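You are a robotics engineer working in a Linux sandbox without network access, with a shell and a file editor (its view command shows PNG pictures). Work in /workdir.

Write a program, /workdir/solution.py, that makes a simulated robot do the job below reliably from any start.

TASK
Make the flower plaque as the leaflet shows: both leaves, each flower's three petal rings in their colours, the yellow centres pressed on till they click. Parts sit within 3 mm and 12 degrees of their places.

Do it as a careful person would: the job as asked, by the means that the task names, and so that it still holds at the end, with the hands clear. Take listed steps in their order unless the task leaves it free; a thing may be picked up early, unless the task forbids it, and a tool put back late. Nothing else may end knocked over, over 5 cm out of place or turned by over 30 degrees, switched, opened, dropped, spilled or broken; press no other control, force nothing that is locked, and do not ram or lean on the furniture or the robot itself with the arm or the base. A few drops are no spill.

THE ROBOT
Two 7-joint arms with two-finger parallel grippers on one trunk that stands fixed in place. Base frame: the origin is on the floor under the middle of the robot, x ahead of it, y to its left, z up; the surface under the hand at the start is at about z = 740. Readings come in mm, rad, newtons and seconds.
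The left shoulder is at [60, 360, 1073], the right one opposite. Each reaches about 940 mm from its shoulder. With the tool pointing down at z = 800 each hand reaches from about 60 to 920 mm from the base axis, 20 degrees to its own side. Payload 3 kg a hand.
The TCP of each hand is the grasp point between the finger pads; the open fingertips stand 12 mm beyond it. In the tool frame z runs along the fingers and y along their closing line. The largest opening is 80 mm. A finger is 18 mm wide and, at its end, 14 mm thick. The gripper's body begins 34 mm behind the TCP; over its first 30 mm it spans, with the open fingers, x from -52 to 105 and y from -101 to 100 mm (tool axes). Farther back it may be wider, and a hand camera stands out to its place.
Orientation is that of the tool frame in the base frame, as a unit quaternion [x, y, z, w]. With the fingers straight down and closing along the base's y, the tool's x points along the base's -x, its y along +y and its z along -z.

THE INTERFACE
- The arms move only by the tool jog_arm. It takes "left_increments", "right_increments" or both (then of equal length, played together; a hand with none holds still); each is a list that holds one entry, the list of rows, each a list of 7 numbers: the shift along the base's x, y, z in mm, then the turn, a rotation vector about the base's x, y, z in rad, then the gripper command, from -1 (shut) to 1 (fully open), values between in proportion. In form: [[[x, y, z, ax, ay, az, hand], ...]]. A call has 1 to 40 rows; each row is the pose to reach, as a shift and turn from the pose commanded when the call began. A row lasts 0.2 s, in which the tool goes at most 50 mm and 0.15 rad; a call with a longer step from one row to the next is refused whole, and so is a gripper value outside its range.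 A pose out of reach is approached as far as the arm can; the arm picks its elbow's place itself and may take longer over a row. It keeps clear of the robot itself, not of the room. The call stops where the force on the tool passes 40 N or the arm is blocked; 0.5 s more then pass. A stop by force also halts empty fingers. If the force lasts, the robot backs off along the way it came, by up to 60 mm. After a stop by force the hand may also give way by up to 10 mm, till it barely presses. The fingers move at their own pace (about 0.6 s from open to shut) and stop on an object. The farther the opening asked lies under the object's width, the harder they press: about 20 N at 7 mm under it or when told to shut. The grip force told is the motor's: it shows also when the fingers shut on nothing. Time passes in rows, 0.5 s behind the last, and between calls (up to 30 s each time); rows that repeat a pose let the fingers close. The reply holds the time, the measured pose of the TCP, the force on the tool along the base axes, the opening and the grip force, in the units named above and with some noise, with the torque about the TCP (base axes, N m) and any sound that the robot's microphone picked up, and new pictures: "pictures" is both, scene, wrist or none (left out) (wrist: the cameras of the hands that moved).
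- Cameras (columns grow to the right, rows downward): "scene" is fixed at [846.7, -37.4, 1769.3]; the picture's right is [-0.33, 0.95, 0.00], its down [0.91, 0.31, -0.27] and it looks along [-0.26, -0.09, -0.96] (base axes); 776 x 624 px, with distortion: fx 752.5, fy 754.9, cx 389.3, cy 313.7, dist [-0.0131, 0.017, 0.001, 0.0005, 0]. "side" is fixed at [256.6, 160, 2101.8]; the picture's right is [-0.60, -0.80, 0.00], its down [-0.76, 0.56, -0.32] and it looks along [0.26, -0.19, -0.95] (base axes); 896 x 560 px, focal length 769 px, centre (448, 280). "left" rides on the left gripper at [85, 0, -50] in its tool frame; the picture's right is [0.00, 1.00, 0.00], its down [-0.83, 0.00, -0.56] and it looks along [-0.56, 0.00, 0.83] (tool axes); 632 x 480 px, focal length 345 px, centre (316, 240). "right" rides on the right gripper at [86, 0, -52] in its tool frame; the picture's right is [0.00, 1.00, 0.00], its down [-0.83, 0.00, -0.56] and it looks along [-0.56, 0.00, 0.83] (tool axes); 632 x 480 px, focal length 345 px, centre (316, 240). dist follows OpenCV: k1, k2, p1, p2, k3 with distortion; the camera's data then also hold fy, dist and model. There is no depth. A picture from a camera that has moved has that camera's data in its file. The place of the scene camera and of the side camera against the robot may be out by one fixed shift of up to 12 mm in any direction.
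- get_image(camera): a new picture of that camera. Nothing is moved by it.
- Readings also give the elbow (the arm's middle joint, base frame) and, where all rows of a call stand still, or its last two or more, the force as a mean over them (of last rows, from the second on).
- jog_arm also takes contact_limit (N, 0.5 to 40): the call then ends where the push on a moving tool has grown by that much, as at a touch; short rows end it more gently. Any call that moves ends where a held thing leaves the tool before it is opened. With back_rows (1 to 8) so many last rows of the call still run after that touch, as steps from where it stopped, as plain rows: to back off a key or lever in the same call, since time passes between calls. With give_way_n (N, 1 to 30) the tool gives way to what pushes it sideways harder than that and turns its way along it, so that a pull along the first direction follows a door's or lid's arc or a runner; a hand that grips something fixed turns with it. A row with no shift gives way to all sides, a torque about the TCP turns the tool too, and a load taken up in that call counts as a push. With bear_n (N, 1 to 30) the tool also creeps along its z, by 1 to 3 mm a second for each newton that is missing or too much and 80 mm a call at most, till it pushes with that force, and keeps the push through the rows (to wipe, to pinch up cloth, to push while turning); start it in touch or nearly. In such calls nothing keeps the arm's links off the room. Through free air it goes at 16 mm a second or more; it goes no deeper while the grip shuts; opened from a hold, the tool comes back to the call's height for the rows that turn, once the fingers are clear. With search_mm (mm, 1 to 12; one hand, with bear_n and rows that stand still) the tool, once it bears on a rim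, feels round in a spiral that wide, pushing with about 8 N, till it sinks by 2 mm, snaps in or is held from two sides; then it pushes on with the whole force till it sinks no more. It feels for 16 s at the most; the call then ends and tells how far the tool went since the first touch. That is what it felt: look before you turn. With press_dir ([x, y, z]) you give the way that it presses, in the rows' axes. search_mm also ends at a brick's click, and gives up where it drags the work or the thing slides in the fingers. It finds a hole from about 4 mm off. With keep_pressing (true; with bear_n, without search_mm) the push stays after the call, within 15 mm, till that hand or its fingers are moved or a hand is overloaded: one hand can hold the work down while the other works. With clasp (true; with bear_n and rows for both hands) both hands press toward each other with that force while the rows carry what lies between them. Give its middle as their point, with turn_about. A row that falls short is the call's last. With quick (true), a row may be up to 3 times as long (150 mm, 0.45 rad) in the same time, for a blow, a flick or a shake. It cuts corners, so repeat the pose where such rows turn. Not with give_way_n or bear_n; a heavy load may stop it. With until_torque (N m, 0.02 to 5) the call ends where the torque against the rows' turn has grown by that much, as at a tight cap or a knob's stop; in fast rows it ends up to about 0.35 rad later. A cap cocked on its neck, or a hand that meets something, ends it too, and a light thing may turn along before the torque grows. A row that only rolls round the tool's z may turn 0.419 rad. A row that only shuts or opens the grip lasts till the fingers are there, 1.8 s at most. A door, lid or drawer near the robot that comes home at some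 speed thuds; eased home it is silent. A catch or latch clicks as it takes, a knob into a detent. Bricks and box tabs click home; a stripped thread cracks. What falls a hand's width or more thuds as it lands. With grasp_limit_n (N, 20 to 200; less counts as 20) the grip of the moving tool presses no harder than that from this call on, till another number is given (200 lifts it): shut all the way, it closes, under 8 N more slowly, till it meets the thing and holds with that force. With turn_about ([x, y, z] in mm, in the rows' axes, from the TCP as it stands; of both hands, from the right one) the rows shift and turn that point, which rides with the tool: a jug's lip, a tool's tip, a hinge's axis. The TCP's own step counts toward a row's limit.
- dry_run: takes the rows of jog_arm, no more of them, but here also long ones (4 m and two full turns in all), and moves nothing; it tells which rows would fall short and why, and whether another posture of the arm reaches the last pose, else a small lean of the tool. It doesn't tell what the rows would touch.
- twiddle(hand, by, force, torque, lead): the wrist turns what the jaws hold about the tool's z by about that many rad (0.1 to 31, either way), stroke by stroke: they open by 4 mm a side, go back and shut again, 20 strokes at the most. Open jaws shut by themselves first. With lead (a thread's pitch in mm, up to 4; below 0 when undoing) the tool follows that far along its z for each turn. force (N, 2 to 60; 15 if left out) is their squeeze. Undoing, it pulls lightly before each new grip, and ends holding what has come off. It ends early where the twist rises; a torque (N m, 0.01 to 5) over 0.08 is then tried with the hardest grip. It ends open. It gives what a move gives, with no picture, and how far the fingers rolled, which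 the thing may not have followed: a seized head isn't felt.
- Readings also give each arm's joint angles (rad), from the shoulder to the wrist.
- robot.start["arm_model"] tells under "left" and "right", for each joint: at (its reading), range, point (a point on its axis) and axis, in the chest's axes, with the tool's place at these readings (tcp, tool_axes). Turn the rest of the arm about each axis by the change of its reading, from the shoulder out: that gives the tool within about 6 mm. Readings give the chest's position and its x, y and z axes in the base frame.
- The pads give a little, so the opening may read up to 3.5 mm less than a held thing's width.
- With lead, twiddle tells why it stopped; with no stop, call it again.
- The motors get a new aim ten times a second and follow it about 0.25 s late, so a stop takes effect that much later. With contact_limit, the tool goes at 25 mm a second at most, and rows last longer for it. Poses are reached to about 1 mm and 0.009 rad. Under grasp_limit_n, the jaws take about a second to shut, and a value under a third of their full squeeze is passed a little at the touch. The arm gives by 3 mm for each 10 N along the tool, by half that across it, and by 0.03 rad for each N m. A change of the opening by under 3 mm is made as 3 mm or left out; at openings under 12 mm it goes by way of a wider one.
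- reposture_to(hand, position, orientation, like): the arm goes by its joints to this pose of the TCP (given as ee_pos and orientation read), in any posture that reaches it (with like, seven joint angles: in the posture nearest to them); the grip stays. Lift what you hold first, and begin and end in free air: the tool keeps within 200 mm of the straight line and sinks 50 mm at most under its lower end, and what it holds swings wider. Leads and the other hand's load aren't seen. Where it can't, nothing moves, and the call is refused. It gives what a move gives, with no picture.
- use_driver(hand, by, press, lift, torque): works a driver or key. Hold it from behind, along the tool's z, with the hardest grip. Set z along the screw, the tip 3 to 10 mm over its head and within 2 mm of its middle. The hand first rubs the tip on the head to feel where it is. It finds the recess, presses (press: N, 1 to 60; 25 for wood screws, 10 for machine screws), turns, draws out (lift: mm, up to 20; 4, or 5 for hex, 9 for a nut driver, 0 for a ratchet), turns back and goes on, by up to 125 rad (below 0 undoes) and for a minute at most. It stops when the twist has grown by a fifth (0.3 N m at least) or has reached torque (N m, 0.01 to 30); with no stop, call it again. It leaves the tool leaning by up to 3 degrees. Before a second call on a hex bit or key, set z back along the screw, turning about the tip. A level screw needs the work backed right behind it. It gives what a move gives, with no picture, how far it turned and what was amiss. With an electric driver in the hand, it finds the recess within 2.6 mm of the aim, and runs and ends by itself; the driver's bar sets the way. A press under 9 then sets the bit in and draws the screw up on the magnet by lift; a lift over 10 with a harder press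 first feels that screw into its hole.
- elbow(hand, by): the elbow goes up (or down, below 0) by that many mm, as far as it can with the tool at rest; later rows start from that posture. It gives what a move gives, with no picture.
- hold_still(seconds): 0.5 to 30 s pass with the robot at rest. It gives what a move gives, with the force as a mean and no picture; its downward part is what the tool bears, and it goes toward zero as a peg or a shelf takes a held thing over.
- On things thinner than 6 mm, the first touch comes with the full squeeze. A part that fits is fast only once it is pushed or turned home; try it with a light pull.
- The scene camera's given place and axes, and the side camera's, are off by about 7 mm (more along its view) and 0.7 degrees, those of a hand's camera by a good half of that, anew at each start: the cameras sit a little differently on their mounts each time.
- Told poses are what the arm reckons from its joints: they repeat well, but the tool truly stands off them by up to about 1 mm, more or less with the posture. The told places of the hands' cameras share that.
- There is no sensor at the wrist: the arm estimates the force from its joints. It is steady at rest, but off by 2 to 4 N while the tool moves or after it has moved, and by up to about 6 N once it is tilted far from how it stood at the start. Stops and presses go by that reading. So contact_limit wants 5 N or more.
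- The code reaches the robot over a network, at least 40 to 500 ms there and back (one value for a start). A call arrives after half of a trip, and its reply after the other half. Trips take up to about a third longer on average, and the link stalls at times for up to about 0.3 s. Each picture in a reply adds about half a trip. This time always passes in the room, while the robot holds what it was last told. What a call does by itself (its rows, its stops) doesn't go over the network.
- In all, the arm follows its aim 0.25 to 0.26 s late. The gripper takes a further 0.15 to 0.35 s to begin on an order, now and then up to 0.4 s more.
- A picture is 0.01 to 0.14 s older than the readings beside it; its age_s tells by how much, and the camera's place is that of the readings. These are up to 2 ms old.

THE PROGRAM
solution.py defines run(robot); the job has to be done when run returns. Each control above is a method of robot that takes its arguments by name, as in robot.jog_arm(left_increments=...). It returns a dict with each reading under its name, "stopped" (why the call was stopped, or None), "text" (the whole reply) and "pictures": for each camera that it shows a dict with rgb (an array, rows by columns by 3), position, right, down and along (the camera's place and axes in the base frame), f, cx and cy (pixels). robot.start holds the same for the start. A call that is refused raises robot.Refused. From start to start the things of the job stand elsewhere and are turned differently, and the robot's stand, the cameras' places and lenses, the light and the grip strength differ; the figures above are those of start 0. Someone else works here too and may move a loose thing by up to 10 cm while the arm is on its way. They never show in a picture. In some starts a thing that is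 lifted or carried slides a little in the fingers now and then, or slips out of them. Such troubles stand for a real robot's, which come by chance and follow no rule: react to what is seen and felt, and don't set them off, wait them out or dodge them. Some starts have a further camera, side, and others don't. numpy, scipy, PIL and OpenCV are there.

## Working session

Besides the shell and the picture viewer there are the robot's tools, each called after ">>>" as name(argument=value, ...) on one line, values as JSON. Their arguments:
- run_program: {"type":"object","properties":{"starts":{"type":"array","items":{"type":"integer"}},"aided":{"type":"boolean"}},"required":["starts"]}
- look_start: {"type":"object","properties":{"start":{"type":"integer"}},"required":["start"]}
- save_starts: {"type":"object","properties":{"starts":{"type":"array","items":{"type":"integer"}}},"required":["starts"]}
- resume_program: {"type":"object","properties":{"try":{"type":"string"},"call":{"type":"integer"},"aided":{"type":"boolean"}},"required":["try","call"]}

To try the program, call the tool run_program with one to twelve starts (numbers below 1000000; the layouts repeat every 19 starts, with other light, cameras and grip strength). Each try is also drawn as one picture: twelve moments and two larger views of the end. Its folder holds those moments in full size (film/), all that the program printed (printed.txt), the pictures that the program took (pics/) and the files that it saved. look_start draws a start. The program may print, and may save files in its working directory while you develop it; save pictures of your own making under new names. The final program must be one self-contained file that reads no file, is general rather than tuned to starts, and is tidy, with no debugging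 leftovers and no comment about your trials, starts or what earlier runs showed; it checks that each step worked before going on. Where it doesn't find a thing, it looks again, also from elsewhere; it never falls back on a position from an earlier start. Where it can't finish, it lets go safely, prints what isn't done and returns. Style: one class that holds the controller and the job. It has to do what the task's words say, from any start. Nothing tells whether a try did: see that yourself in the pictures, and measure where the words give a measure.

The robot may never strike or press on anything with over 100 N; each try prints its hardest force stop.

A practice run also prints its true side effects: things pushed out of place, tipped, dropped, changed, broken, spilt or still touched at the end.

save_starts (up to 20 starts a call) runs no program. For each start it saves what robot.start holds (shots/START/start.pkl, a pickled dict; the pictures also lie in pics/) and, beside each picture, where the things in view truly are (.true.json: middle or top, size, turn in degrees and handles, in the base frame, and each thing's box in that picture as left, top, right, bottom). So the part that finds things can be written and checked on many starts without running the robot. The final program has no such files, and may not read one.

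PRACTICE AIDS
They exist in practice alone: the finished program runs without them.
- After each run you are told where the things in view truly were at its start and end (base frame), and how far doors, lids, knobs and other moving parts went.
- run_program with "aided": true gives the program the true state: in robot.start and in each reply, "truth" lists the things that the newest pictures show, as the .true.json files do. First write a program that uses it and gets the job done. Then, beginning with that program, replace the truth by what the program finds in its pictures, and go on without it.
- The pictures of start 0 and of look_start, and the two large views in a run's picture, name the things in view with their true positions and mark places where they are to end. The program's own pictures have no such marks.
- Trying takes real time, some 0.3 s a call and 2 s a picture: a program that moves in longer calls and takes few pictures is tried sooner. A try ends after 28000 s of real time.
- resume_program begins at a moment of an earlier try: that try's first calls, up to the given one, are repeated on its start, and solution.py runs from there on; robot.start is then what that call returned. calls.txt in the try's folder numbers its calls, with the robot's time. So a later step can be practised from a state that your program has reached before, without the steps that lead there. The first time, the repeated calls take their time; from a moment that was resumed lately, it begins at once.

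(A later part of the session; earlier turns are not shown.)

```bash
cd /workdir/dev; cat src/p5.py
```

```text
# ---------------------------------------------------------------------------------------------- the job
class PlaqueMaker:
    """Drives both arms and holds what is known of the work. A setback raises RuntimeError.

    The right hand puts every part in place. A part that it cannot reach, or cannot hold squarely where it
    lies, is first set down level on a free spot of the board.
    """

    def __init__(self, robot):
        self.robot = robot
        self.reply = robot.start
        self.aim = {hand: self.tool(hand) for hand in HANDS}
        self.jaws = {hand: 80.0 for hand in HANDS}
        self.mount = {hand: self.told_mount(hand) for hand in HANDS}
        self.white = {hand: np.ones(3) for hand in HANDS}
        self.working = None
        self.clicks = 0
        self.board = None
        self.plaque = None
        self.loose = []
        self.done = []
        self.held = None
        self.failed_grasps = []

    # ---- moving
    def tool(self, hand):
        return frame(self.reply[f'{hand}_ee_pos'], Rotation.from_quat(self.reply[f'{hand}_orientation']).as_matrix())

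    def move(self, hand, *stops, pace=45, rest=1, picture=False, **limits):
        """Goes through the stops in straight lines. Returns why the robot stopped early, or None."""
        stops = [self.aim[hand], *stops]
        poses = [pose for start, end in zip(stops, stops[1:]) for pose in glide(hand, start, end, pace)]
        poses += [stops[-1]] * rest
        grip = float(np.clip(self.jaws[hand] / 40 - 1, -1, 1))
        while poses:
            rows = [difference(pose, self.aim[hand]).tolist() + [grip] for pose in poses[:40]]
            rows = list(takewhile(lambda row: norm(row[3:6]) < 2.9, rows))
            goal, poses = poses[len(rows) - 1], poses[len(rows):]
            pictures = 'wrist' if picture and not poses else 'none'
            self.reply = self.robot.jog_arm(**{f'{hand}_increments': [rows]}, pictures=pictures, **limits)
            self.clicks += any(line.startswith('heard') and ('snap' in line or 'click' in line)
                               for line in self.reply['text'].splitlines())
            miss = difference(self.tool(hand), goal)
            short = norm(miss[:3]) > 3 or norm(miss[3:]) > 0.03
            self.aim[hand] = nudged(goal, miss * (1 if short or self.reply['stopped'] else 0.25))
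            if self.reply['stopped']:
                return self.reply['stopped']
        return None

    def set_jaws(self, hand, opening):
        self.jaws[hand] = opening
        self.move(hand, rest=4)

    def raise_elbow(self, hand):
        """The elbow wanders sideways as the wrist turns to and fro; this brings it back on top."""
        if abs(self.reply[f'{hand}_joint angles'][2]) > 0.5:
            self.reply = self.robot.elbow(hand=hand, by=300)

    def travel(self, hand, goal, picture=False):
        """Goes up, across at a height that clears everything, and down to the goal."""
        if self.working != hand:
            self.park('left' if hand == 'right' else 'right')
            self.working = hand
        if not self.held:
            self.raise_elbow(hand)
        ends = self.aim[hand], goal
        if self.board is not None:
            heights = self.scene()
            for floor in self.board[2, 3] + np.arange(TRAVEL_HEIGHT, 300, 20):
                ends = [shifted(end, UP * max(0, floor - end[2, 3])) for end in ends]
                if self.room(heights, np.array(glide(hand, *ends, 15)), 80).min() > 15:
                    break
        stopped = self.move(hand, *ends, goal, rest=2, picture=picture)
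        if stopped:
            raise RuntimeError(f'the {hand} arm was stopped on its way: {stopped}')

    def park(self, hand):
        here = self.aim[hand]
        self.raise_elbow(hand)
        self.move(hand, shifted(here, UP * max(0, 880 - here[2, 3])), frame((420, 500 * SIDE[hand], 1040), tool_axes(0)))

    def scene(self, without=None):
        """The heights of everything on the table, as far as known, but for one loose part."""
        things = [carry(part.pose, hull(part.kind)) for part in self.loose if part is not without]
        things += [carry(self.plaque @ step.place, hull(step.kind)) for step in self.done]
        things += [carry(self.plaque, circle(3, POST_HEIGHT, 8)[0] + (*post, 0)) for post in POSTS]
        return scene_with([carry(inverse(self.board), points) for points in things])

    def room(self, heights, tools, jaws):
        return clearance(heights, inverse(self.board) @ tools, jaws)

    def wrist_travel(self, hand, tools):
        return np.abs(wrist_turn(hand, tools) - wrist_turn(hand, self.aim[hand]))

    # ---- looking
    def told_mount(self, hand):
        picture = self.robot.start['pictures'][hand]
        axes = np.c_[picture['right'], picture['down'], picture['along']]
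        return inverse(self.tool(hand)) @ frame(picture['position'], Rotation.from_matrix(axes).as_matrix())

    def view(self, hand):
        """What the hand's camera shows now, with the grey of the board made neutral."""
        picture = (self.reply.get('pictures') or {}).get(hand) or self.robot.get_image(camera=hand)['pictures'][hand]
        image, focal, middle = picture['rgb'].astype(np.float32), picture['f'], np.array([picture['cx'], picture['cy']])
        if picture.get('dist') is not None:
            lens, ideal = (np.array([[focal, 0, middle[0]], [0, fy, middle[1]], [0, 0, 1]]) for fy in (picture['fy'], focal))
            image = cv2.undistort(image, lens, np.array(picture['dist']), None, ideal)
        image = cv2.GaussianBlur(image, (0, 0), 0.7) / self.white[hand].astype(np.float32)
        return Record(image=image, focal=focal, middle=middle, hand=hand, jaws=self.reply[f'{hand}_opening'],
                      tool=self.tool(hand), camera=self.tool(hand) @ self.mount[hand])

    def look_from(self, hand, pose):
        self.travel(hand, pose, picture=True)
        return self.view(hand)

    def viewpoint(self, hand, target, distance, axes, off=28):
        """The tool pose whose camera sees the target from this distance, off degrees from the tool's axis."""
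        eye = target - distance * axes @ turn('y', -off) @ UP
        return frame(eye - axes @ self.mount[hand][:3, 3], axes)

    def find_plaque(self):
        for x, y in (470, -170), (470, 60), (470, -400), (330, -170):
            rough = spot_plaque(self.look_from('right', frame((x, y, 1060), tool_axes(0))), 760)
            if rough is not None:
                closer = self.look_from('right', self.viewpoint('right', rough[:3, 3], 250, tool_axes(0)))
                plaque = fit_plaque(closer, rough, rough=True)
                if plaque is not None:
                    self.plaque = levelled(plaque)
                    return
        raise RuntimeError('the plaque is not in sight')

    def calibrate(self, hand, angles, distance, plaque_known):
        """Finds how the camera sits on the hand, and its tint, from views of the plaque at these angles."""
        views, sightings, tints = [], [], []
        for yaw, pitch in angles:
            axes = tool_axes(azimuth(hand, self.plaque[:3, 3]) + yaw, pitch)
            view = self.look_from(hand, self.viewpoint(hand, self.plaque[:3, 3], distance, axes, 22))
            seen = fit_plaque(view, self.plaque, rough=True)
            if seen is not None:
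                views.append(view)
                sightings.append(seen)
                beside = carry(seen, grid(np.arange(-100, 101, 4), [-80, -90, -100], BOARD_TOP))
                tints.append(np.median(sample(view.image, project(view, beside)), (0, 1)))
        if len(views) < (2 if plaque_known else 3):
            raise RuntimeError(f'the {hand} camera does not make out the plaque')
        self.mount[hand], plaque = fit_mount(views, sightings, self.mount[hand], self.plaque, plaque_known)
        self.white[hand] *= np.median(tints / np.mean(tints, 1, keepdims=True), 0)
        if not plaque_known:
            self.board = self.plaque = levelled(plaque)

    def follow_plaque(self, view):
        """Notes where a close view shows the plaque now. Returns whether it showed."""
        plaque = fit_plaque(view, self.plaque)
        if plaque is not None:
            self.plaque = frame((*plaque[:2, 3], self.board[2, 3]), turn('z', heading(plaque)))
        return plaque is not None

    def survey_poses(self, wide=False):
        """Hands and poses from which the cameras look down on the whole board, or on the table round it too."""
        rows = [(-135, 0, 10, (300, 100, -100, -300)), (150, 165, 5, (-300, -100, 100, 300))]
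        if wide:
            rows = [(v, yaw, 15, range(420, -421, -140)) for v, yaw in ((-260, 0), (-60, 70), (110, 110))]
        poses = []
        for v, yaw, pitch, us in rows:
            for eye in carry(self.board, [(u, v, 235) for u in us]):
                hand = 'left' if eye[1] > -20 else 'right'
                axes = tool_axes(-SIDE[hand] * yaw, pitch)
                pose = frame(eye - axes @ self.mount[hand][:3, 3], axes)
                while spare_reach(hand, pose) < 10 and pose[0, 3] > 400:
                    pose = shifted(pose, (-10, 0, 0))
                poses.append((hand, pose))
        return sorted(poses, key=lambda each: each[0] != self.working)

    def notice(self, view, near=None):
        """Enters the loose parts that a view shows, all of them or those near a place, and returns them."""
        box = ((0, -70), (480, 250)) if near is None else (carry(inverse(self.board), near)[:2], (110, 110))
        parts = []
        for part in find_parts(view, self.board, *box):
            (u, v, _), place = (carry(inverse(origin), part.pose[:3, 3]) for origin in (self.board, self.plaque))
            if v > EASEL_FOOT and abs(u) < 300 or any(
                    norm(place[:2] - step.place[:2, 3]) < 10 or part.colour and alike(part, step) for step in self.done):
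                continue
            parts.append(part)
            rivals = [other for other in self.loose if norm(middle_of(other) - middle_of(part)) < 13]
            if all(trust(part) > trust(other) for other in rivals):
                self.forget(*rivals)
                self.loose.append(part)
        return parts

    def forget(self, *parts):
        self.loose = [part for part in self.loose if all(part is not other for other in parts)]

    def close_view(self, part, earlier):
        """A new close view of a part, from a side that shows it well and differs from the earlier views."""
        target, heights, choices = middle_of(part), self.scene(), []
        facing = UP if part.kind == 'centre' else part.pose[:3, 2]
        for hand in HANDS:
            tools = np.array([self.viewpoint(hand, target, 150, tool_axes(yaw, pitch))
                              for yaw in range(0, 360, 20) for pitch in (-15, 0, 15, 30)])
            sights = unit((tools @ self.mount[hand])[:, :3, 3] - target)
            costs = np.abs(np.degrees(np.arccos(sights @ facing)) - (40 if earlier and facing is UP else 22)) / 10
            costs += self.wrist_travel(hand, tools) / 100 + 2 * (hand == 'left') + 2 * (hand != self.working)
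            for view in earlier:
                apart = np.degrees(np.arccos(np.clip(sights @ unit(view.camera[:3, 3] - target), -1, 1)))
                costs += np.maximum(0, 48 - apart) / 4
            costs[(spare_reach(hand, tools) < 12) | (self.room(heights, tools, 80) < 15)] = np.inf
            choices.append((costs.min(), hand, tools[costs.argmin()]))
        cost, hand, tool = min(choices, key=lambda choice: choice[0])
        if np.isinf(cost):
            raise RuntimeError('no camera can get near it')
        self.jaws[hand] = 80
        return self.look_from(hand, tool)

    def inspect(self, part):
        """Measures a loose part from close by. Returns it, or None where it is no longer there."""
        self.forget(part)
        views, fits = [], []
        while len(views) < (3 if fits and (part.kind == 'centre' or len(fits) < 2) else 2):
            views.append(self.close_view(part, views))
            there = [other for other in self.notice(views[-1], middle_of(part))
                     if alike(other, part) and norm(middle_of(other) - middle_of(part)) < 20]
            if there:
                part = max(there, key=trust)
                fits.append(part)
                level = self.settled(part)
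                if level:
                    fits = [level]
                    break
        else:
            poses = [fit.pose for fit in fits]
            if part.kind == 'centre':
                poses += [pose @ frame((0, 0, HEIGHT['centre']), turn('x', 180)) for pose in poses]
            fits = [fit_part(part.kind, views, pose, stiffness(9, 9, 9, 20, 20, 20)) for pose in poses]
        if not fits:
            return None
        best = max(fits, key=lambda fit: fit.match)
        best.colour = part.colour
        self.forget(*[other for other in self.loose
                      if norm(middle_of(other) - middle_of(best)) < 13 or best.colour and alike(other, best)])
        self.loose.append(best)
        return best

    def settled(self, part):
        """The part fitted anew as resting level on what is under it, or None where it does not."""
        local = inverse(self.board) @ part.pose
        around = height_at(bare_scene(), carry(local, hull('leaf') if part.kind == 'leaf' else circle(12, 0, 8)[0]))
        under = around.max()
        if tilt(local) > 4 or abs(local[2, 3] - under) > 4 or part.kind != 'leaf' and around.min() < under:
            return None
        pixel = project(part.views[-1], middle_of(part))
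        middle = on_level(part.views[-1], pixel, self.board[2, 3] + under + HEIGHT[part.kind] / 2)
        pose = frame(middle - UP * HEIGHT[part.kind] / 2, turn('z', heading(part.pose)))
        level = fit_part(part.kind, part.views[-1:], pose, resting(0.05, 0.1), reaches=(1.2, 0.8, 0.6, 0.5))
        return level if level.match > max(0.55, part.match - 0.12) else None

    def locate(self, step, last_place):
        """Finds and measures the part for a step; where it is not as last seen, the table is searched anew."""
        searches = self.survey_poses()
        searches.sort(key=lambda each: norm((each[1] @ self.mount[each[0]])[:2, 3] - last_place[:2]))
        searches += self.survey_poses(wide=True)
        for _ in range(60):
            known = [part for part in self.loose if alike(part, step)]
            if known:
                part = self.inspect(max(known, key=lambda each: trust(each) if each.colour else
                                        -norm(middle_of(each) - last_place)))
                if part:
                    return part
            elif searches:
                hand, pose = searches.pop(0)
                self.jaws[hand] = 80
                self.notice(self.look_from(hand, pose))
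        raise LookupError('it is nowhere to be seen')

    # ---- picking up and setting down
    def seated_tools(self, step, in_hand):
< truncated lines 276-294 >
...ind] + 2 + 2 * play
            room = self.room(heights, tools, jaws)
            for hand in HANDS:
                spare = np.minimum(spare_reach(hand, tools), spare_reach(hand, tools @ STAND_OFF))
                direct = square & (hand == 'right')
                costs = faults + 2.5 * np.maximum(0, 3 - room) + (7 - play) / 3 + (180 - tilt(tools)) / 40 + 2 * ~direct
                costs += np.maximum(0, 25 - spare) / 20 + self.wrist_travel(hand, tools) / 200 + (hand != self.working)
                for failed in self.failed_grasps:
                    costs += 2 * (np.abs(tools - failed)[:, :3] < (0.2, 0.2, 0.2, 8)).all((1, 2))
                costs[(spare < 3) | (room < 0.7)] = np.inf
                k = costs.argmin()
                choices.append(Record(cost=costs[k], hand=hand, way=ways[k], jaws=jaws, direct=direct[k], room=room[k]))
        best = min(choices, key=lambda choice: choice.cost)
        if np.isinf(best.cost):
            raise RuntimeError('there is no room or reach to take it')
        return best

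    def pick(self, part, step):
        """Takes a part up. Returns whether it is held so that it can go straight to its place."""
        grasp = self.plan_grasp(part, step)
        hand, kind = grasp.hand, part.kind
        self.failed_grasps.append(part.pose @ grasp.way)
        self.jaws[hand] = grasp.jaws
        view = self.look_from(hand, part.pose @ grasp.way @ STAND_OFF)
        if norm(difference(view.tool, part.pose @ grasp.way @ STAND_OFF) * (1, 1, 1, 80, 80, 80)) > 5:
            raise RuntimeError('the arm falls short of it')
        firmness = stiffness(2, 2, 0.05, 0.1, 0.1, 3) if len(part.views) == 1 else stiffness(*[0.15] * 3, *[0.5] * 3)
        now = fit_part(kind, [view], part.pose, firmness, reaches=(1.8, 1.2, 0.8, 0.5))
        if now.match < 0.4 or norm(middle_of(now) - middle_of(part)) > 2.5:
            raise RuntimeError('it is no longer where it was')
        tool = now.pose @ grasp.way
        feel_for_ground = kind == 'leaf' and grasp.room < 1.5
        self.move(hand, tool @ frame((0, 0, -26)), pace=25, rest=0)
        self.move(hand, shifted(tool, -3 * UP * feel_for_ground), pace=3, contact_limit=6)
        if norm(self.tool(hand)[:3, 3] - tool[:3, 3]) > 2 + 2 * feel_for_ground:
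            raise RuntimeError('the fingers do not get down to it')
        self.set_jaws(hand, GRIP_OPENING[kind])
        in_hand = inverse(self.tool(hand)) @ now.pose
        in_hand[1, 3] -= carry(in_hand, (0, 0, HEIGHT[kind] / 2))[1]
        self.forget(part)
        self.held = Record(hand=hand, kind=kind, colour=part.colour, pose=in_hand, home=part.pose)
        self.check_hold()
        self.move(hand, shifted(self.aim[hand], 25 * UP), pace=10, rest=0)
        self.check_hold()
        self.failed_grasps.pop()
        return grasp.direct

    def holding(self):
        held = self.held
        return held and self.reply[f'{held.hand}_opening'] > max(GRIP_OPENING[held.kind] + 1.5, 0.6 * WIDTH[held.kind])

    def check_hold(self):
        if not self.holding():
            raise RuntimeError('it is not between the fingers')

    def measure_hold(self, view):
        """Finds in the hand's own picture how the part sits in the fingers now."""
        held = self.held
        self.check_hold()
        expected = view.tool @ held.pose
        axes = np.kron(np.eye(2), view.tool[:3, :3])
        firm, slack = (axes @ stiffness(*spreads) @ axes.T for spreads in ((0.4, 0.3, 0.3, 1.5, 1, 3), (5, 0.3, 5, 3, 15, 10)))
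        fit = fit_part(held.kind, [view], expected, firm, reaches=(1.2, 0.8, 0.6, 0.5))
        starts = [nudged(expected, axes @ (x, 0, z, 0, np.radians(pitch), 0))
                  for x, z, pitch in product((-4, 0, 4), (-3, 0, 3, 6), (-14, 0, 14))]
        slid = max((fit_part(held.kind, [view], start, slack, expected) for start in starts), key=lambda each: each.match)
        self.note = fit, slid
        if slid.match > fit.match + 0.1:
            fit = slid
        if fit.match < 0.3:
            raise RuntimeError('it does not show in the fingers as it should')
        held.pose = inverse(view.tool) @ fit.pose

    def plan_set_down(self):
        """The tool pose that sets the held part down as level as may be, where the right hand can take it."""
        held, heights = self.held, self.scene()
        here = self.aim[held.hand]
        spots = grid(np.arange(-290, 291, 10), np.arange(-110, 131, 10), BOARD_TOP).reshape(-1, 3)
        free = height_at(cv2.distanceTransform(np.uint8(heights == BOARD_TOP), cv2.DIST_L2, 5), spots) - RADIUS[held.kind]
        spots = carry(self.board, spots)
        spare = spare_reach('right', np.array([frame(spot, tool_axes(0)) for spot in spots]))
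        costs = norm(spots - here[:3, 3]) / 100 + np.maximum(0, 25 - free) / 3 + np.maximum(0, 60 - spare) / 15
        costs += np.maximum(0, 70 - free) / 15 * (held.kind == 'centre' and tilt(held.pose) < 150)
        order = [k for k in np.argsort(costs) if free[k] > 4 and spare[k] > 15][:60]
        spots, costs = spots[order], costs[order]
        upright = rotvec_between(held.pose[:3, 2], -UP)
        choices = []
        for share, yaw in product(np.linspace(1, 0, 19), range(0, 360, 20)):
            axes = tool_axes(yaw) @ spin(share * upright)
            part = axes @ held.pose[:3]
            lowest = carry(frame(part[:, 3], part[:, :3]), hull(held.kind))[:, 2].min()
            tools = np.tile(frame(axes=axes), (len(spots), 1, 1))
            tools[:, :3, 3] = spots - part[:, 3] * (1, 1, 0) + UP * (0.7 - lowest)
            lift = np.maximum(0, 1.2 - self.room(heights, tools, WIDTH[held.kind] + 12))
            tools[:, 2, 3] += lift
            slope = tilt(part)
            unsettled = slope / 4 if slope < 34 or held.kind != 'centre' else 15 + abs(slope - 90) / 4
            total = costs + lift + unsettled + (180 - tilt(axes)) / 12 + self.wrist_travel(held.hand, tools) / 200
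            total[(spare_reach(held.hand, tools) < 12) | (tilt(axes) < 132)] = np.inf
            if len(spots):
                choices.append((total.min(), tools[total.argmin()]))
        cost, tool = min(choices, key=lambda choice: choice[0], default=(np.inf, None))
        if np.isinf(cost):
            raise RuntimeError('there is no free spot to set it down')
        return tool

    def set_down(self):
        """Lays the held part on the board, a leaf back where it lay, and notes it there."""
        held = self.held
        if held.kind == 'leaf':
            tool = shifted(held.home @ inverse(held.pose), 1.5 * UP)
        else:
            tool = self.plan_set_down()
        self.travel(held.hand, shifted(tool, 25 * UP))
        self.check_hold()
        self.move(held.hand, tool, pace=3, contact_limit=6)
        pose = self.tool(held.hand) @ held.pose
        self.release()
        self.loose.append(Record(kind=held.kind, colour=held.colour, pose=frame(pose[:3, 3]), match=1, views=[]))

    def release(self, picture=False):
        """Opens the fingers a little and draws the hand away."""
        hand = self.held.hand
        self.set_jaws(hand, self.reply[f'{hand}_opening'] + 9)
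        self.held = None
        self.move(hand, shifted(self.aim[hand], 12 * UP), pace=6, rest=0)
        self.move(hand, shifted(self.aim[hand], 40 * UP), rest=2, picture=picture)

    # ---- putting a part in its place
    def insert(self, step):
        """Lowers the held part over its post or pins, and returns the tool pose that has it fully seated."""
        heights, jaws = self.scene(), WIDTH[step.kind] + 9
        tools = self.seated_tools(step, self.held.pose)
        costs = np.maximum(0, 1 - self.room(heights, tools, jaws)) + self.wrist_travel('right', tools) / 100
        costs += np.abs(wrist_turn('right', tools)) / 200 + np.maximum(0, 20 - spare_reach('right', tools))
        k = costs.argmin()
        hover = shifted(tools[k], UP * max(step.peg + 6, 20))
        view = self.look_from('right', hover)
        for x, y in AIMS:
            self.measure_hold(view)
            if not self.follow_plaque(view):
                self.set_down()
                self.find_plaque()
                raise RuntimeError('the plaque was not where it had been')
            seated = self.seated_tools(step, self.held.pose)[k]
            gap = max(0 if step.kind == 'centre' else 0.8, 0.6 - self.room(heights, seated, jaws))
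            if tilt(seated) < 160 or gap > min(step.peg - 1.5, 6) or spare_reach('right', seated) < 0:
                raise RuntimeError('it sits askew in the fingers')
            seated = seated @ frame((x, y, 0))
            self.move('right', shifted(seated, UP * (step.peg + 3)), pace=12, rest=2)
            for limit in 5, 8:
                stopped = self.move('right', shifted(seated, UP * gap), pace=1.6, contact_limit=limit)
                left = self.tool('right')[2, 3] - seated[2, 3]
                if not stopped or left < gap + 2 or abs(left - step.peg) < 2:
                    break
            self.check_hold()
            print(f'  left {left:.1f} gap {gap:.1f} aim {x} {y}')
            if left < min(gap + 3.5, step.peg - 1.4):
                return seated
            self.move('right', shifted(self.aim['right'], 4 * UP), shifted(seated, UP * (step.peg + 8)), pace=8, rest=2, picture=True)
            view = self.view('right')
        raise RuntimeError('it does not go on')

    def press_home(self, seated, clicks):
        """Presses a flower centre down till it clicks: first as it is held, then with shut fingers from above."""
        for limit in 11, 16:
            if self.clicks == clicks:
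                self.move('right', shifted(seated, -UP * (2 + 0.3 * limit)), pace=0.7, contact_limit=limit)
        self.move('right', shifted(self.aim['right'], UP * max(0, 0.3 * self.reply['right_ft_force'][2])), pace=2)
        if self.clicks > clicks:
            return self.release(picture=True)
        top = carry(seated @ self.held.pose, (0, 0, HEIGHT['centre']))
        touch = frame(top + FINGERTIP * UP, tool_axes(heading(seated[:3, :3] @ FINGERS_DOWN)))
        self.release()
        self.set_jaws('right', 0)
        self.move('right', shifted(touch, 8 * UP))
        for limit in 18, 26, 34:
            if self.clicks == clicks:
                self.move('right', shifted(touch, -UP * (2 + 0.3 * limit)), pace=0.8, contact_limit=limit)
        self.move('right', shifted(touch, 10 * UP), pace=6, rest=0)
        self.jaws['right'] = 40
        self.move('right', shifted(touch, 45 * UP), rest=2, picture=True)

    def examine(self, step, view):
        """Fits a step's part at its place. Returns the fit, and how far it is off in mm and in degrees."""
        self.follow_plaque(view)
        place = self.plaque @ step.place
        yaws = (0, -12, 12, -24, 24) if step.colour else (0,)
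        fit = max((fit_part(step.kind, [view], place @ frame((0, 0, z), turn('z', yaw)), stiffness(0.5, 0.5, 3, 4, 4, 15),
                            reaches=(1.8, 1.2, 0.8, 0.5)) for yaw in yaws for z in (0, 3.5)), key=lambda each: each.match)
        fit.colour = step.colour
        off = inverse(place) @ fit.pose
        turned = 0 if step.kind == 'centre' else abs(wrap(heading(off), step.period))
        return fit, norm(off[:3, 3]), max(turned, tilt(off))

    def place(self, step):
        """Puts the held part in its place. Returns None where it sits well, else the part as it lies."""
        clicks = self.clicks
        seated = self.insert(step)
        if step.kind == 'centre':
            self.press_home(seated, clicks)
            if self.clicks > clicks:
                return None
        else:
            self.release(picture=True)
        fit, distance, angle = self.examine(step, self.view('right'))
        print(f'{step.name}: {distance:.1f} mm and {angle:.1f} degrees off its place, match {fit.match:.2f}')
        if fit.match < 0.45:
            raise RuntimeError('it does not show in its place')
        return None if distance < 2.2 and angle < 7 else fit

    def add(self, step):
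        """Does one step of the leaflet, trying anew after each setback."""
        last_place, misplaced = carry(self.plaque, step.place[:3, 3]), None
        self.failed_grasps = []
        for _ in range(15):
            try:
                part, misplaced = misplaced or self.locate(step, last_place), None
                last_place = middle_of(part)
                if self.pick(part, step):
                    misplaced = self.place(step)
                    if misplaced is None:
                        self.done.append(step)
                        return
                else:
                    self.set_down()
                    last_place = middle_of(self.loose[-1])
            except RuntimeError as setback:
                print(f'{step.name}: {setback}')
                self.free_hand()
        raise RuntimeError('it failed time after time')

    def free_hand(self):
        """After a setback: sets down what is still held, and lifts the hand clear."""
        try:
            if self.holding():
                self.set_down()
        except RuntimeError as setback:
            print(f'while setting it down: {setback}')
        if self.held:
            self.release()
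        elif self.working:
            self.move(self.working, self.aim[self.working] @ frame((0, 0, -30)), pace=15)

    def review(self):
        """Looks the finished plaque over, and says what is amiss."""
        amiss = []
        self.jaws['right'] = 80
        views = [self.look_from('right', self.viewpoint('right', carry(self.plaque, (*post, 10)), 150, tool_axes(0, 15), 22))
                 for post in POSTS]
        for step in self.done:
            view = min(views, key=lambda each: norm(each.camera[:3, 3] - carry(self.plaque, step.place[:3, 3])))
            fit, distance, angle = self.examine(step, view)
            print(f'{step.name}: {distance:.1f} mm and {angle:.1f} degrees off its place, match {fit.match:.2f}')
            if fit.match < 0.3 or distance > 3 or angle > 12:
                amiss.append(step.name)
        print('Not as the leaflet shows: ' + ', '.join(amiss) if amiss else 'The plaque is made.')

    def make(self):
        steps = leaflet_steps()
        try:
            self.find_plaque()
            self.calibrate('right', [(-20, 0), (-20, -25), (-80, -12), (70, -12), (160, 18), (160, -5)], 230, False)
            self.calibrate('left', [(0, -12), (0, -28), (50, -20), (-50, -20)], 280, True)
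            for hand, pose in self.survey_poses():
                self.notice(self.look_from(hand, pose))
            for step in steps:
                self.add(step)
            self.review()
        except (RuntimeError, LookupError, self.robot.Refused) as reason:
            print(f'Stopped: {reason}. Not done:', ', '.join(step.name for step in steps[len(self.done):]))
            self.free_hand()
        if self.working:
            self.park(self.working)


def run(robot):
    PlaqueMaker(robot).make()
```

```bash
cd /workdir/dev; sed -n 272,298p src/p5.py; cat ld.py; cat show.py; cat hs.py; cat t5.py; cat t6.py; ls /workdir/runs | tail -30; ls /workdir/shots | head -40; nproc
```

```text
        raise LookupError('it is nowhere to be seen')

    # ---- picking up and setting down
    def seated_tools(self, step, in_hand):
        """The tool poses that have a held part in its place, one for each turn of it that looks the same."""
        turns = np.array([frame(axes=turn('z', yaw)) for yaw in range(0, 360, step.period)])
        if step.kind == 'leaf':
            unrolled = spin(rotvec_between(in_hand[:3, 2], unit(in_hand[:3, 2] * (1, 0, 1))))
            in_hand = frame(in_hand[:3, 3], unrolled @ in_hand[:3, :3])
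        return self.plaque @ step.place @ turns @ inverse(in_hand)

    def plan_grasp(self, part, step):
        """The best hand, tool pose and opening to take a part with, and whether it can go straight to its place."""
        ways, faults = grips_from_above(part)
        if not len(ways):
            raise RuntimeError('it lies so that it cannot be taken')
        tools = part.pose @ ways
        square = (tilt(ways) > 170) & (ways[:, 2, 3] > FINGERTIP + HEIGHT[part.kind] - (8.5 if part.kind == 'centre' else 5.5))
        if part.kind == 'leaf':
            square = np.array([spare_reach('right', self.seated_tools(step, inverse(way)))[0] > 2 for way in ways])
        heights, choices = self.scene(without=part), []
        for play in 7, 4:
            jaws = WIDTH[part.kind] + 2 + 2 * play
            room = self.room(heights, tools, jaws)
            for hand in HANDS:
                spare = np.minimum(spare_reach(hand, tools), spare_reach(hand, tools @ STAND_OFF))
                direct = square & (hand == 'right')
import pickle,glob,numpy as np,cv2
from scipy.spatial.transform import Rotation as Rot
np.set_printoptions(precision=3,suppress=True,linewidth=200)
def load(run,pat='*'):
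    return [dict(pickle.load(open(f,'rb')),file=f) for f in sorted(glob.glob(f'/workdir/runs/{run}*/{pat}.pkl'))]
def tile(ims,cols,out,scale=1):
    h=max(i.shape[0] for i in ims); w=max(i.shape[1] for i in ims)
    M=np.zeros(((len(ims)+cols-1)//cols*h,cols*w,3),np.uint8)
    for k,i in enumerate(ims):
        if i.ndim==2: i=np.dstack([i]*3)
        M[k//cols*h:k//cols*h+i.shape[0],k%cols*w:k%cols*w+i.shape[1]]=np.clip(i,0,255)
    if scale!=1: M=cv2.resize(M,None,fx=scale,fy=scale,interpolation=cv2.INTER_AREA if scale<1 else cv2.INTER_CUBIC)
    cv2.imwrite('/workdir/dev/'+out,M[:,:,::-1])
def proj(p,X):
    d=np.asarray(X,float)-p['position']; z=d@p['along']
    return np.stack([p['cx']+p['f']*(d@p['right'])/z,p['cy']+p['f']*(d@p['down'])/z],-1)
def crop(im,uv,r,s):
    M=np.array([[s,0,-s*(uv[0]-r)],[0,s,-s*(uv[1]-r)]],float)
    return cv2.warpAffine(im,M,(int(2*r*s),int(2*r*s)),flags=cv2.INTER_CUBIC)
import json,os
def shot(s):
    d=pickle.load(open(f'/workdir/shots/{s}/start.pkl','rb')); T={}
    for c in d['pictures']:
        for t in json.load(open(f'/workdir/shots/{s}/pics/000_{c}.true.json'))['things']:
            T[(t['name'],tuple(t['centre']))]=t
    return d,list(T.values())
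SHOTS=sorted(int(s) for s in os.listdir('/workdir/shots'))
def views(run,pat='*'):
    import lib
    o=[]
    for d in load(run,'v'+pat):
        v=lib.Record(**d); v.image=cv2.GaussianBlur(v.rgb.astype(np.float32),(0,0),0.7)/v.white.astype(np.float32); v.n=int(os.path.basename(v.file)[1:4]); o.append(v)
    return o
def draw(v,parts,im=None,s=1):
    import lib
    im=cv2.resize(v.rgb,None,fx=s,fy=s,interpolation=cv2.INTER_CUBIC) if im is None else im
    for p in parts:
        P=lib.carry(p.pose,lib.outline(p.kind,lib.carry(lib.inverse(p.pose),v.camera[:3,3]))[0])
        for u,ok in zip(lib.project(v,P),lib.in_sight(v,P)): cv2.circle(im,tuple(np.round((u+.5)*s-.5).astype(int)),int(s>2),(0,255,255) if ok else (255,0,0),-1)
    return im
def drawcrop(v,p,r=None,size=260):
    import lib
    c=lib.project(v,lib.carry(p.pose,[0,0,5])); r=r or (lib.RADIUS[p.kind]+7)*v.focal/lib.norm(p.pose[:3,3]-v.camera[:3,3]); s=size/2/r
    im=crop(v.rgb,c,r,s)
    P=lib.carry(p.pose,lib.outline(p.kind,lib.carry(lib.inverse(p.pose),v.camera[:3,3]))[0])
    for u,ok in zip(lib.project(v,P),lib.in_sight(v,P)): cv2.circle(im,tuple(np.round((u-c+r)*s).astype(int)),1,(0,255,255) if ok else (255,0,0),-1)
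    return im
def tname(p): return {'leaf':'die-cut leaf','centre':'flower centre'}.get(p.kind) or f'{p.kind} {p.colour} petal ring'
def mid(p):
    import lib
    return lib.carry(p.pose,[0,0,{'large':5.5,'medium':5,'small':4,'centre':7.5,'leaf':1}[p.kind]])
def oldviews(run,pat):
    import lib
    from cal0 import pose as cpose
    return [lib.Record(image=cv2.GaussianBlur(d['pictures']['right']['rgb'].astype('f'),(0,0),.7),rgb=d['pictures']['right']['rgb'],focal=345.3,middle=np.array([316,240.]),camera=cpose(d),jaws=d['readings']['right_opening'],hand='right',truth=d.get('truth'),tool=lib.frame(d['readings']['right_ee_pos'],Rot.from_quat(d['readings']['right_orientation']).as_matrix())) for d in load(run,pat)]
# show.py RUN cols scale n n n...
from ld import *; import sys, lib; from lib import *
run,cols,sc=sys.argv[1],int(sys.argv[2]),float(sys.argv[3]); ims=[]
for n in sys.argv[4:]:
    v=views(run,'%03d*'%int(n))[0]
    im=draw(v,[Record(kind=v.held['kind'],pose=v.tool@v.held['pose'])] if v.held else [])
    cv2.putText(im,f'{v.n} {v.who} {v.tag}',(4,22),0,0.8,(255,255,0),2); ims.append(im)
tile(ims,cols,'a.png',sc)
import glob,re,sys,numpy as np
for d in sorted(sum([glob.glob(f'/workdir/runs/{p}*') for p in sys.argv[1:]],[])):
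    out=[];tag='';first=False
    for l in open(d+'/log.txt'):
        if '==' in l: tag=l.split('== ')[1].strip().replace('the ','').replace(' ring','')
        if 'picked' in l: first=True
        if 'left the tool' in l and '!' in l: out.append(f'{tag}: SLIP')
        if ' hold ' in l and first:
            first=False
            m=re.findall(r'\[([^\[\]]*)\] m ([\d.]+)',l); s=np.array(m[1][0].split(),float)
            if np.hypot(s[0],s[2])>1.3 or abs(s[4])>3: out.append(f'{tag}: {s[0]:.1f} {s[2]:.1f} p{s[4]:.0f} ({m[0][1]}/{m[1][1]})')
    print(d.split('/')[-1],out)
from ld import *
import sys,time
from lib import *
bad=[];good=[]
for run in sys.argv[1:]:
    T=pickle.load(open(glob.glob(f'/workdir/runs/{run}*/truth.pkl')[0],'rb')); T=[t for t in T if 'plaque' not in t['name'] and 'board' not in t['name']]
    best={}
    for v in views(run):
        if v.tag=='' : continue
        t0=time.time()
        P=find_parts(v,v.plaque,(0,-70),(480,250))
        for p in P:
            t=min(T,key=lambda t:norm(t['centre']-mid(p))); e=mid(p)-t['centre']
            ok=norm(e)<8 and t['name']==tname(p) and abs(tilt(p.pose)-t['tilt'])<12
            inc=np.degrees(np.arccos(unit(v.camera[:3,3]-p.pose[:3,3])@p.pose[:3,2]))
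            if ok:
                good.append((p.kind,p.colour,p.match,getattr(p,'score',0),*e,tilt(p.pose)-t['tilt'],*getattr(p,'tint',(0,0)),v.tag=='survey',inc))
                if v.tag=='survey': best[tuple(t['centre'])]=max(best.get(tuple(t['centre']),0),p.match)
            elif p.match>0.35: bad.append((v,p,t if norm(e)<12 else None))
    print(run,time.time()-t0,[(t['name'][:10],t['tilt'],round(best.get(tuple(t['centre']),0),2)) for t in T if best.get(tuple(t['centre']),0)<0.8])
for k in RINGS+('centre','leaf'):
    G=np.array([g[2:] for g in good if g[0]==k],float); print(k,len(G),'match',np.percentile(G[:,0],[0,10,50]),'score',np.percentile(G[:,1],[0,10,50]),'err',G[:,2:6].std(0))
for c in ('pink','purple','cream'):
    G=np.array([g[8:10] for g in good if g[1]==c]); print(c,G.min(0),G.max(0),G.sum(1).min(),G.sum(1).max())
bad.sort(key=lambda b:-b[1].match); ims=[]
for v,p,t in bad[:32]:
    im=drawcrop(v,p,size=200); cv2.putText(im,f"{p.kind} {p.match:.2f} {getattr(p,'score',0):.2f} T{tilt(p.pose):.0f}",(2,14),0,.5,(255,255,255)); 
    cv2.putText(im,f"{p.colour} s{p.shown:.1f} "+(f"{t['name'][:9]} T{t['tilt']}" if t else ''),(2,194),0,.42,(255,255,255)); ims.append(im)
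print(len(bad)); tile(ims,8,'m1.png')
from ld import *
from lib import *
import time
def fake(s):
    d,T=shot(s)
    j=PlaqueMaker(Record(start=d)); pl=[t for t in T if 'plaque' in t['name']][0]['centre']
    j.plaque=frame((pl[0],pl[1],760),turn('z',-90)); j.working='right'
    for t in T:
        n=t['name'].split()
        if 'plaque' in n or 'board' in n: continue
        kind='leaf' if 'leaf' in n else 'centre' if 'centre' in n else n[0]; c=np.array(t['centre'],float)
        R=turn('z',t['yaw'])
        if t['tilt']>3:
            loc=carry(inverse(j.plaque),c)[:2]-BOARD_MIDDLE; o=np.abs(loc)-BOARD_HALF
            out=np.zeros(3); out[o.argmax()]=np.sign(loc[o.argmax()]); out=j.plaque[:3,:3]@out
            if kind=='centre': out=turn('z',t['yaw'])[:,0]
            R=spin(np.cross(UP,out)*np.radians(t['tilt']))@R
        P=frame(c-R[:,2]*HEIGHT[kind]/2,R)
        if t['tilt']<=3: P[2,3]=t['foot_top_z'][0]
        j.loose.append(Record(kind=kind,colour=n[1] if kind in RINGS else None,pose=P,match=1,views=[]))
    return j
if __name__=='__main__':
  for s in range(19):
    j=fake(s); o=[]; t0=time.time()
    for step in leaflet_steps():
        c=[p for p in j.loose if alike(p,step)]
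        if not c: o.append('MISSING '+step.name); continue
        p=c[0]
        try:
            g=j.plan_grasp(p,step); T=p.pose@g.way; txt=''
            if not g.direct:
                j.forget(p); j.held=Record(hand=g.hand,kind=p.kind,pose=inverse(g.way)); j.aim[g.hand]=T
                D=j.plan_set_down(); txt=f' down T{tilt(D@j.held.pose):.0f} L{180-tilt(D):.0f}'
            if g.cost>4.5 or tilt(p.pose)>3: o.append(f"{p.kind[:3]} T{tilt(p.pose):.0f} {g.hand[0]} c{g.cost:.1f} r{g.room:.1f} L{180-tilt(T):.0f}/{180-tilt(g.way):.0f}"+txt)
        except RuntimeError as e: o.append(f'FAIL {step.name} {e}')
        j.forget(p); j.done.append(step)
    print(s,f'{time.time()-t0:.0f}s',' | '.join(o))
002_start0
004_start0
005_start0
006_start0
007_start16
007_start5
008_start10
009_start10
010_start0
010_start16
010_start5
010_start9
011_start14
011_start15
011_start16
011_start17
011_start2
011_start4
011_start5
011_start6
0
1
10
100
1003
1004
101
102
11
12
13
14
15
16
17
18
19
2
20
21
22
3
38
39
4
5
5005
5006
57
6
7
77777
8
9
2
```

View /workdir/start0/pics/000_scene.png

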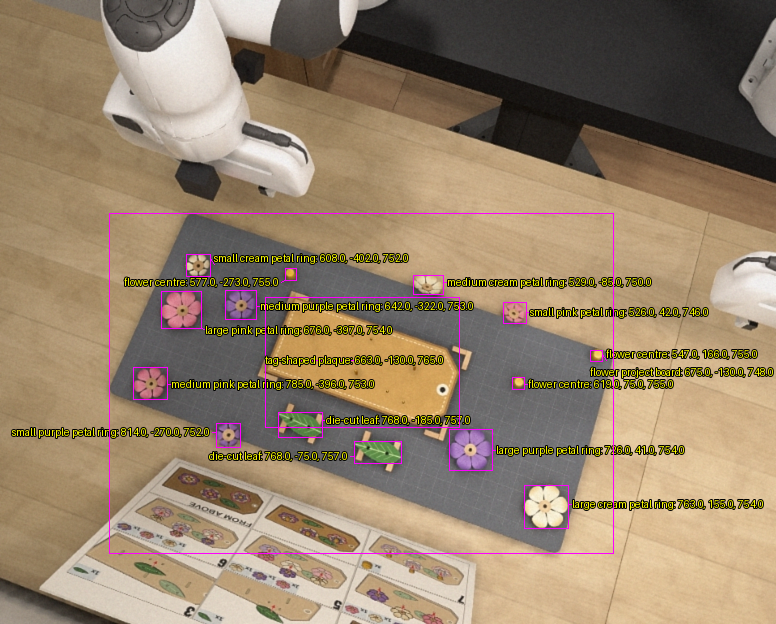

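```bash
cd /workdir/dev; for s in 15 17; do echo ---- $s; grep -v -e elbow -e survey -e '  plaque' /workdir/runs/011_start$s/log.txt | cut -c1-190 | head -48; done
```

```text
---- 15
[31s c11 v8] calib right [ 84.07   2.95 -51.21] [0.98 0.99 1.03] [ 613.22 -129.58  759.4 ] -89.92099758996554
[54s c18 v12] calib left [ 86.36  -1.53 -54.76] [0.94 1.   1.06] [ 613.22 -129.58  759.4 ] -89.92099758996554
[101s c30 v20] == leaf 1
[105s c31 v21]   inspect leaf None [718.08 -74.32 756.4 ] yaw -87.0 tilt 0.0 m 0.91 nv 1
[105s c31 v21]   grasp right cost 2.4 direct True room 7.0 jaws 44 lean 0 rel 0 wrist -156 spare 6
[122s c37 v22]   picked 27.2 16.2
[122s c38 v22]     ! row 24 (right hand): the held thing left the tool [] [642.7, -80.5, 792.0] [1.1, 0.9, 0.8] 24.1
[128s c38 v22] leaf 1: the right arm was stopped on its way: stopped in row 24 (right hand): the held thing left the tool; the commanded pose is now the measured one
[135s c42 v23]   inspect leaf None [ 717.98 -184.5   756.4 ] yaw -93.8 tilt 0.0 m 0.95 nv 1
[135s c42 v23]   grasp right cost 1.6 direct True room 6.8 jaws 44 lean 0 rel 0 wrist -154 spare 8
[148s c47 v24]   picked 27.2 14.2
[155s c49 v25]   hold [-0.64 -0.06 -0.68 -0.29 -1.19 -0.86] m 0.63 [-2.72  0.12 -0.63 -0.01  0.55  0.01] m 0.90 27.2
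[155s c49 v25]   truth-est (tool axes) [-0.63 -0.02  0.42] 0
[156s c51 v25]     ! row 3 (right hand): contact [] [642.1, -83.4, 778.4] [0.3, -0.5, 4.4] 27.2
[158s c52 v25]     ! row 5 (right hand): contact [] [641.6, -83.2, 778.3] [-0.5, -0.8, 3.1] 27.2
[159s c52 v25]   left 8.9 gap 2.7 aim 0 0
[161s c53 v26]   hold [-0.1   0.   -0.2   0.11 -1.12 -0.3 ] m 0.84 [ 1.13  0.   -0.48 -0.11 -2.89 -0.2 ] m 0.85 27.2
[161s c53 v26]   truth-est (tool axes) [-0.23 -0.33  0.12] 2
[162s c55 v26]     ! row 3 (right hand): contact [] [641.6, -82.4, 778.3] [-0.5, -0.2, 5.1] 27.2
[164s c56 v26]     ! row 4 (right hand): contact [] [642.0, -83.4, 778.2] [-0.6, 0.4, 3.8] 27.2
[165s c56 v26]   left 8.8 gap 2.7 aim 0 0
[167s c57 v27]   hold [-0.06  0.01 -0.14 -0.32 -1.11  0.16] m 0.87 [-0.08  0.   -0.1  -0.7  -1.69  0.18] m 0.86 27.2
[167s c57 v27]   truth-est (tool axes) [0.23 0.31 0.31] 2
[168s c59 v27]     ! row 5 (right hand): contact [] [642.1, -84.1, 775.9] [0.1, -0.4, 2.2] 27.2
[170s c59 v27]   left 6.5 gap 2.9 aim 1.1 0
[171s c60 v28]   hold [ 0.   -0.07 -0.14  0.05 -0.79  0.55] m 0.41 [ 0.67  0.02 -0.98 -1.12 -7.36  0.37] m 0.85 27.2
[171s c60 v28]   truth-est (tool axes) [-0.42 -0.15  0.63] 7
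[171s c60 v28] leaf 1: it sits askew in the fingers
[190s c68 v29]   inspect leaf None [ 717.66 -185.57  756.4 ] yaw -93.6 tilt 0.0 m 0.92 nv 1
[190s c68 v29]   grasp right cost 0.9 direct True room 6.8 jaws 44 lean 0 rel 0 wrist -154 spare 8
[199s c73 v30]   picked 27.2 15.4
[206s c75 v31]   hold [-0.51 -0.17 -0.52 -0.14 -1.05 -0.86] m 0.42 [-2.89  0.12 -0.86 -0.64  0.62 -0.08] m 0.89 27.2
[206s c75 v31]   truth-est (tool axes) [0.39 0.19 0.53] 1
[208s c77 v31]     ! row 5 (right hand): contact [] [641.3, -83.3, 775.8] [1.4, -0.9, 1.8] 27.2
[209s c78 v31]     ! row 4 (right hand): contact [] [641.7, -83.1, 775.7] [1.5, -1.4, 1.6] 27.2
[211s c78 v31]   left 6.5 gap 2.9 aim 0 0
[212s c79 v32]   hold [ 0.02  0.03 -0.13  0.17 -0.88  0.01] m 0.43 [ 0.92  0.06 -0.98 -0.39 -6.73 -0.05] m 0.83 27.2
[212s c79 v32]   truth-est (tool axes) [-1.22 -0.17  0.62] 6
[212s c79 v32] leaf 1: it sits askew in the fingers
[212s c80 v32]     ! row 23 (right hand): the held thing left the tool [] [714.6, -173.9, 827.6] [0.1, -0.2, 1.4] 24.1
[218s c80 v32] while setting it down: the right arm was stopped on its way: stopped in row 23 (right hand): the held thing left the tool; the commanded pose is now the measured one
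[234s c86 v34]   inspect leaf None [ 716.03 -187.16  756.4 ] yaw -72.1 tilt 0.0 m 0.91 nv 1
[234s c86 v34]   grasp right cost 10.5 direct True room 0.9 jaws 38 lean 6 rel 6 wrist -132 spare 30
[244s c90 v35]     ! row 11 (right hand): contact [] [712.7, -182.6, 765.9] [0.1, -0.7, 1.4] 37.7
[249s c91 v35] leaf 1: it is not between the fingers
[264s c97 v37]   inspect leaf None [656.32 -62.09 764.08] yaw 76.5 tilt 15.4 m 0.91 nv 2
[264s c97 v37]   grasp right cost 5.8 direct True room 2.1 jaws 44 lean 9 rel 6 wrist 5 spare 107
[275s c102 v38]   picked 27.2 14.9
---- 17
[31s c11 v8] calib right [ 89.07  -2.31 -54.93] [0.94 1.01 1.05] [ 612.51 -130.68  759.  ] -89.89581277302447
[54s c18 v12] calib left [ 84.61  -0.54 -48.65] [0.94 1.   1.05] [ 612.51 -130.68  759.  ] -89.89581277302447
[102s c31 v20] == leaf 1
[106s c32 v21]   inspect leaf None [717.62 -75.75 755.99] yaw -86.8 tilt 0.0 m 0.95 nv 1
[106s c32 v21]   grasp right cost 2.4 direct True room 6.8 jaws 44 lean 0 rel 0 wrist -156 spare 6
[123s c38 v22]   picked 27.2 11.7
[123s c39 v22]     ! row 15 (right hand): the held thing left the tool [] [668.3, -78.5, 826.5] [1.6, 1.9, 0.1] 24.4
[126s c39 v22] leaf 1: the right arm was stopped on its way: stopped in row 15 (right hand): the held thing left the tool; the commanded pose is now the measured one
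[133s c43 v23]   inspect leaf None [ 717.71 -185.72  756.  ] yaw -93.7 tilt 0.0 m 0.93 nv 1
[133s c43 v23]   grasp right cost 1.4 direct True room 6.8 jaws 44 lean 0 rel 0 wrist -154 spare 8
[146s c48 v24]   picked 27.2 12.8
[153s c50 v25]   hold [-0.32  0.09 -0.4  -0.17 -0.39  0.14] m 0.83 [ 0.71  0.09 -1.16  0.25  0.19  0.1 ] m 0.86 27.2
[153s c50 v25]   truth-est (tool axes) [-0.8  -0.55 -0.71] 0
[155s c52 v25]     ! row 5 (right hand): contact [] [641.9, -82.3, 773.7] [1.1, 2.1, 0.8] 27.2
[156s c52 v25]   left 4.0 gap 1.9 aim 0 0
[158s c53 v26]   hold [-0.02  0.01 -0.1   0.03  0.01 -0.01] m 0.87 [ 0.66  0.01 -0.57  0.12  0.44 -0.03] m 0.88 27.2
[158s c53 v26]   truth-est (tool axes) [ 0.11 -0.69 -0.01] 0
[160s c55 v26]     ! row 5 (right hand): contact [] [642.1, -80.8, 773.7] [0.8, 0.7, 1.5] 27.2
[161s c55 v26]   left 4.1 gap 2.0 aim 0 0
[163s c56 v27]   hold [ 0.04  0.01 -0.04  0.08  0.08  0.01] m 0.90 [ 0.66 -0.   -0.47  0.23  0.48 -0.06] m 0.90 27.2
[163s c56 v27]   truth-est (tool axes) [-0.26 -0.06  0.19] 1
[164s c58 v27]     ! row 3 (right hand): contact [] [641.8, -83.6, 775.0] [-0.6, 0.9, 0.9] 27.2
[166s c58 v27]   left 5.4 gap 2.0 aim 1.1 0
[167s c59 v28]   hold [ 0.01 -0.   -0.06  0.01 -0.02  0.03] m 0.89 [ 0.46 -0.01 -0.37  0.03  0.26  0.  ] m 0.90 27.2
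[167s c59 v28]   truth-est (tool axes) [-0.48 -0.54 -0.34] 1
[169s c61 v28]     ! row 5 (right hand): contact [] [642.0, -80.8, 773.6] [0.6, 1.5, 1.4] 27.2
[171s c61 v28]   left 4.1 gap 2.1 aim -1.1 0
[172s c62 v29]   hold [ 0.04 -0.01 -0.03 -0.02 -0.02 -0.03] m 0.87 [ 0.53 -0.01 -0.36 -0.02  0.31 -0.02] m 0.87 27.2
[172s c62 v29]   truth-est (tool axes) [-0.57  0.11  0.08] 1
[176s c64 v29]   left 3.8 gap 2.1 aim 0 1
[177s c65 v30]   hold [ 0.04 -0.01 -0.02 -0.07 -0.01 -0.06] m 0.84 [ 1.9  -0.05 -0.66 -0.61 -0.94  0.12] m 0.84 27.2
[177s c65 v30]   truth-est (tool axes) [-0.79 -0.47 -0.56] 0
[180s c67 v30]   left 4.0 gap 2.2 aim 0 -1
[182s c68 v31]   hold [ 0.06 -0.01 -0.03  0.05  0.01 -0.01] m 0.86 [ 0.67 -0.02 -0.44  0.06  0.37 -0.03] m 0.87 27.2
[182s c68 v31]   truth-est (tool axes) [ 0.05 -0.49 -0.04] 0
[184s c70 v31]     ! row 5 (right hand): contact [] [641.8, -83.5, 775.0] [1.3, 1.1, 0.5] 27.2
[185s c70 v31]   left 5.5 gap 2.2 aim 2.2 0
[187s c71 v32]   hold [ 0.02  0.01 -0.07  0.07 -0.21 -0.1 ] m 0.86 [ 0.62  0.   -0.47  0.23  0.1  -0.14] m 0.87 27.2
[187s c71 v32]   truth-est (tool axes) [-0.76 -0.52 -0.31] 0
[188s c73 v32]     ! row 3 (right hand): contact [] [642.7, -79.9, 775.1] [2.1, 1.6, 0.1] 27.2
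[190s c73 v32]   left 5.7 gap 2.3 aim -2.2 0
[191s c74 v33] leaf 1: it does not go on
[210s c83 v34]   inspect leaf None [ 717.29 -185.18  756.  ] yaw -94.0 tilt 0.0 m 0.93 nv 1
[210s c83 v34]   grasp right cost 0.9 direct True room 6.8 jaws 44 lean 0 rel 0 wrist -154 spare 8
[220s c88 v35]   picked 27.2 11.9
[227s c90 v36]   hold [-0.11  0.05 -0.14 -0.05 -0.06  0.16] m 0.81 [ 1.22  0.01 -0.48 -0.07 -1.38  0.11] m 0.83 27.2
[227s c90 v36]   truth-est (tool axes) [-0.89 -0.09 -0.17] 0
[230s c92 v36]   left 3.1 gap 1.9 aim 0 0
```

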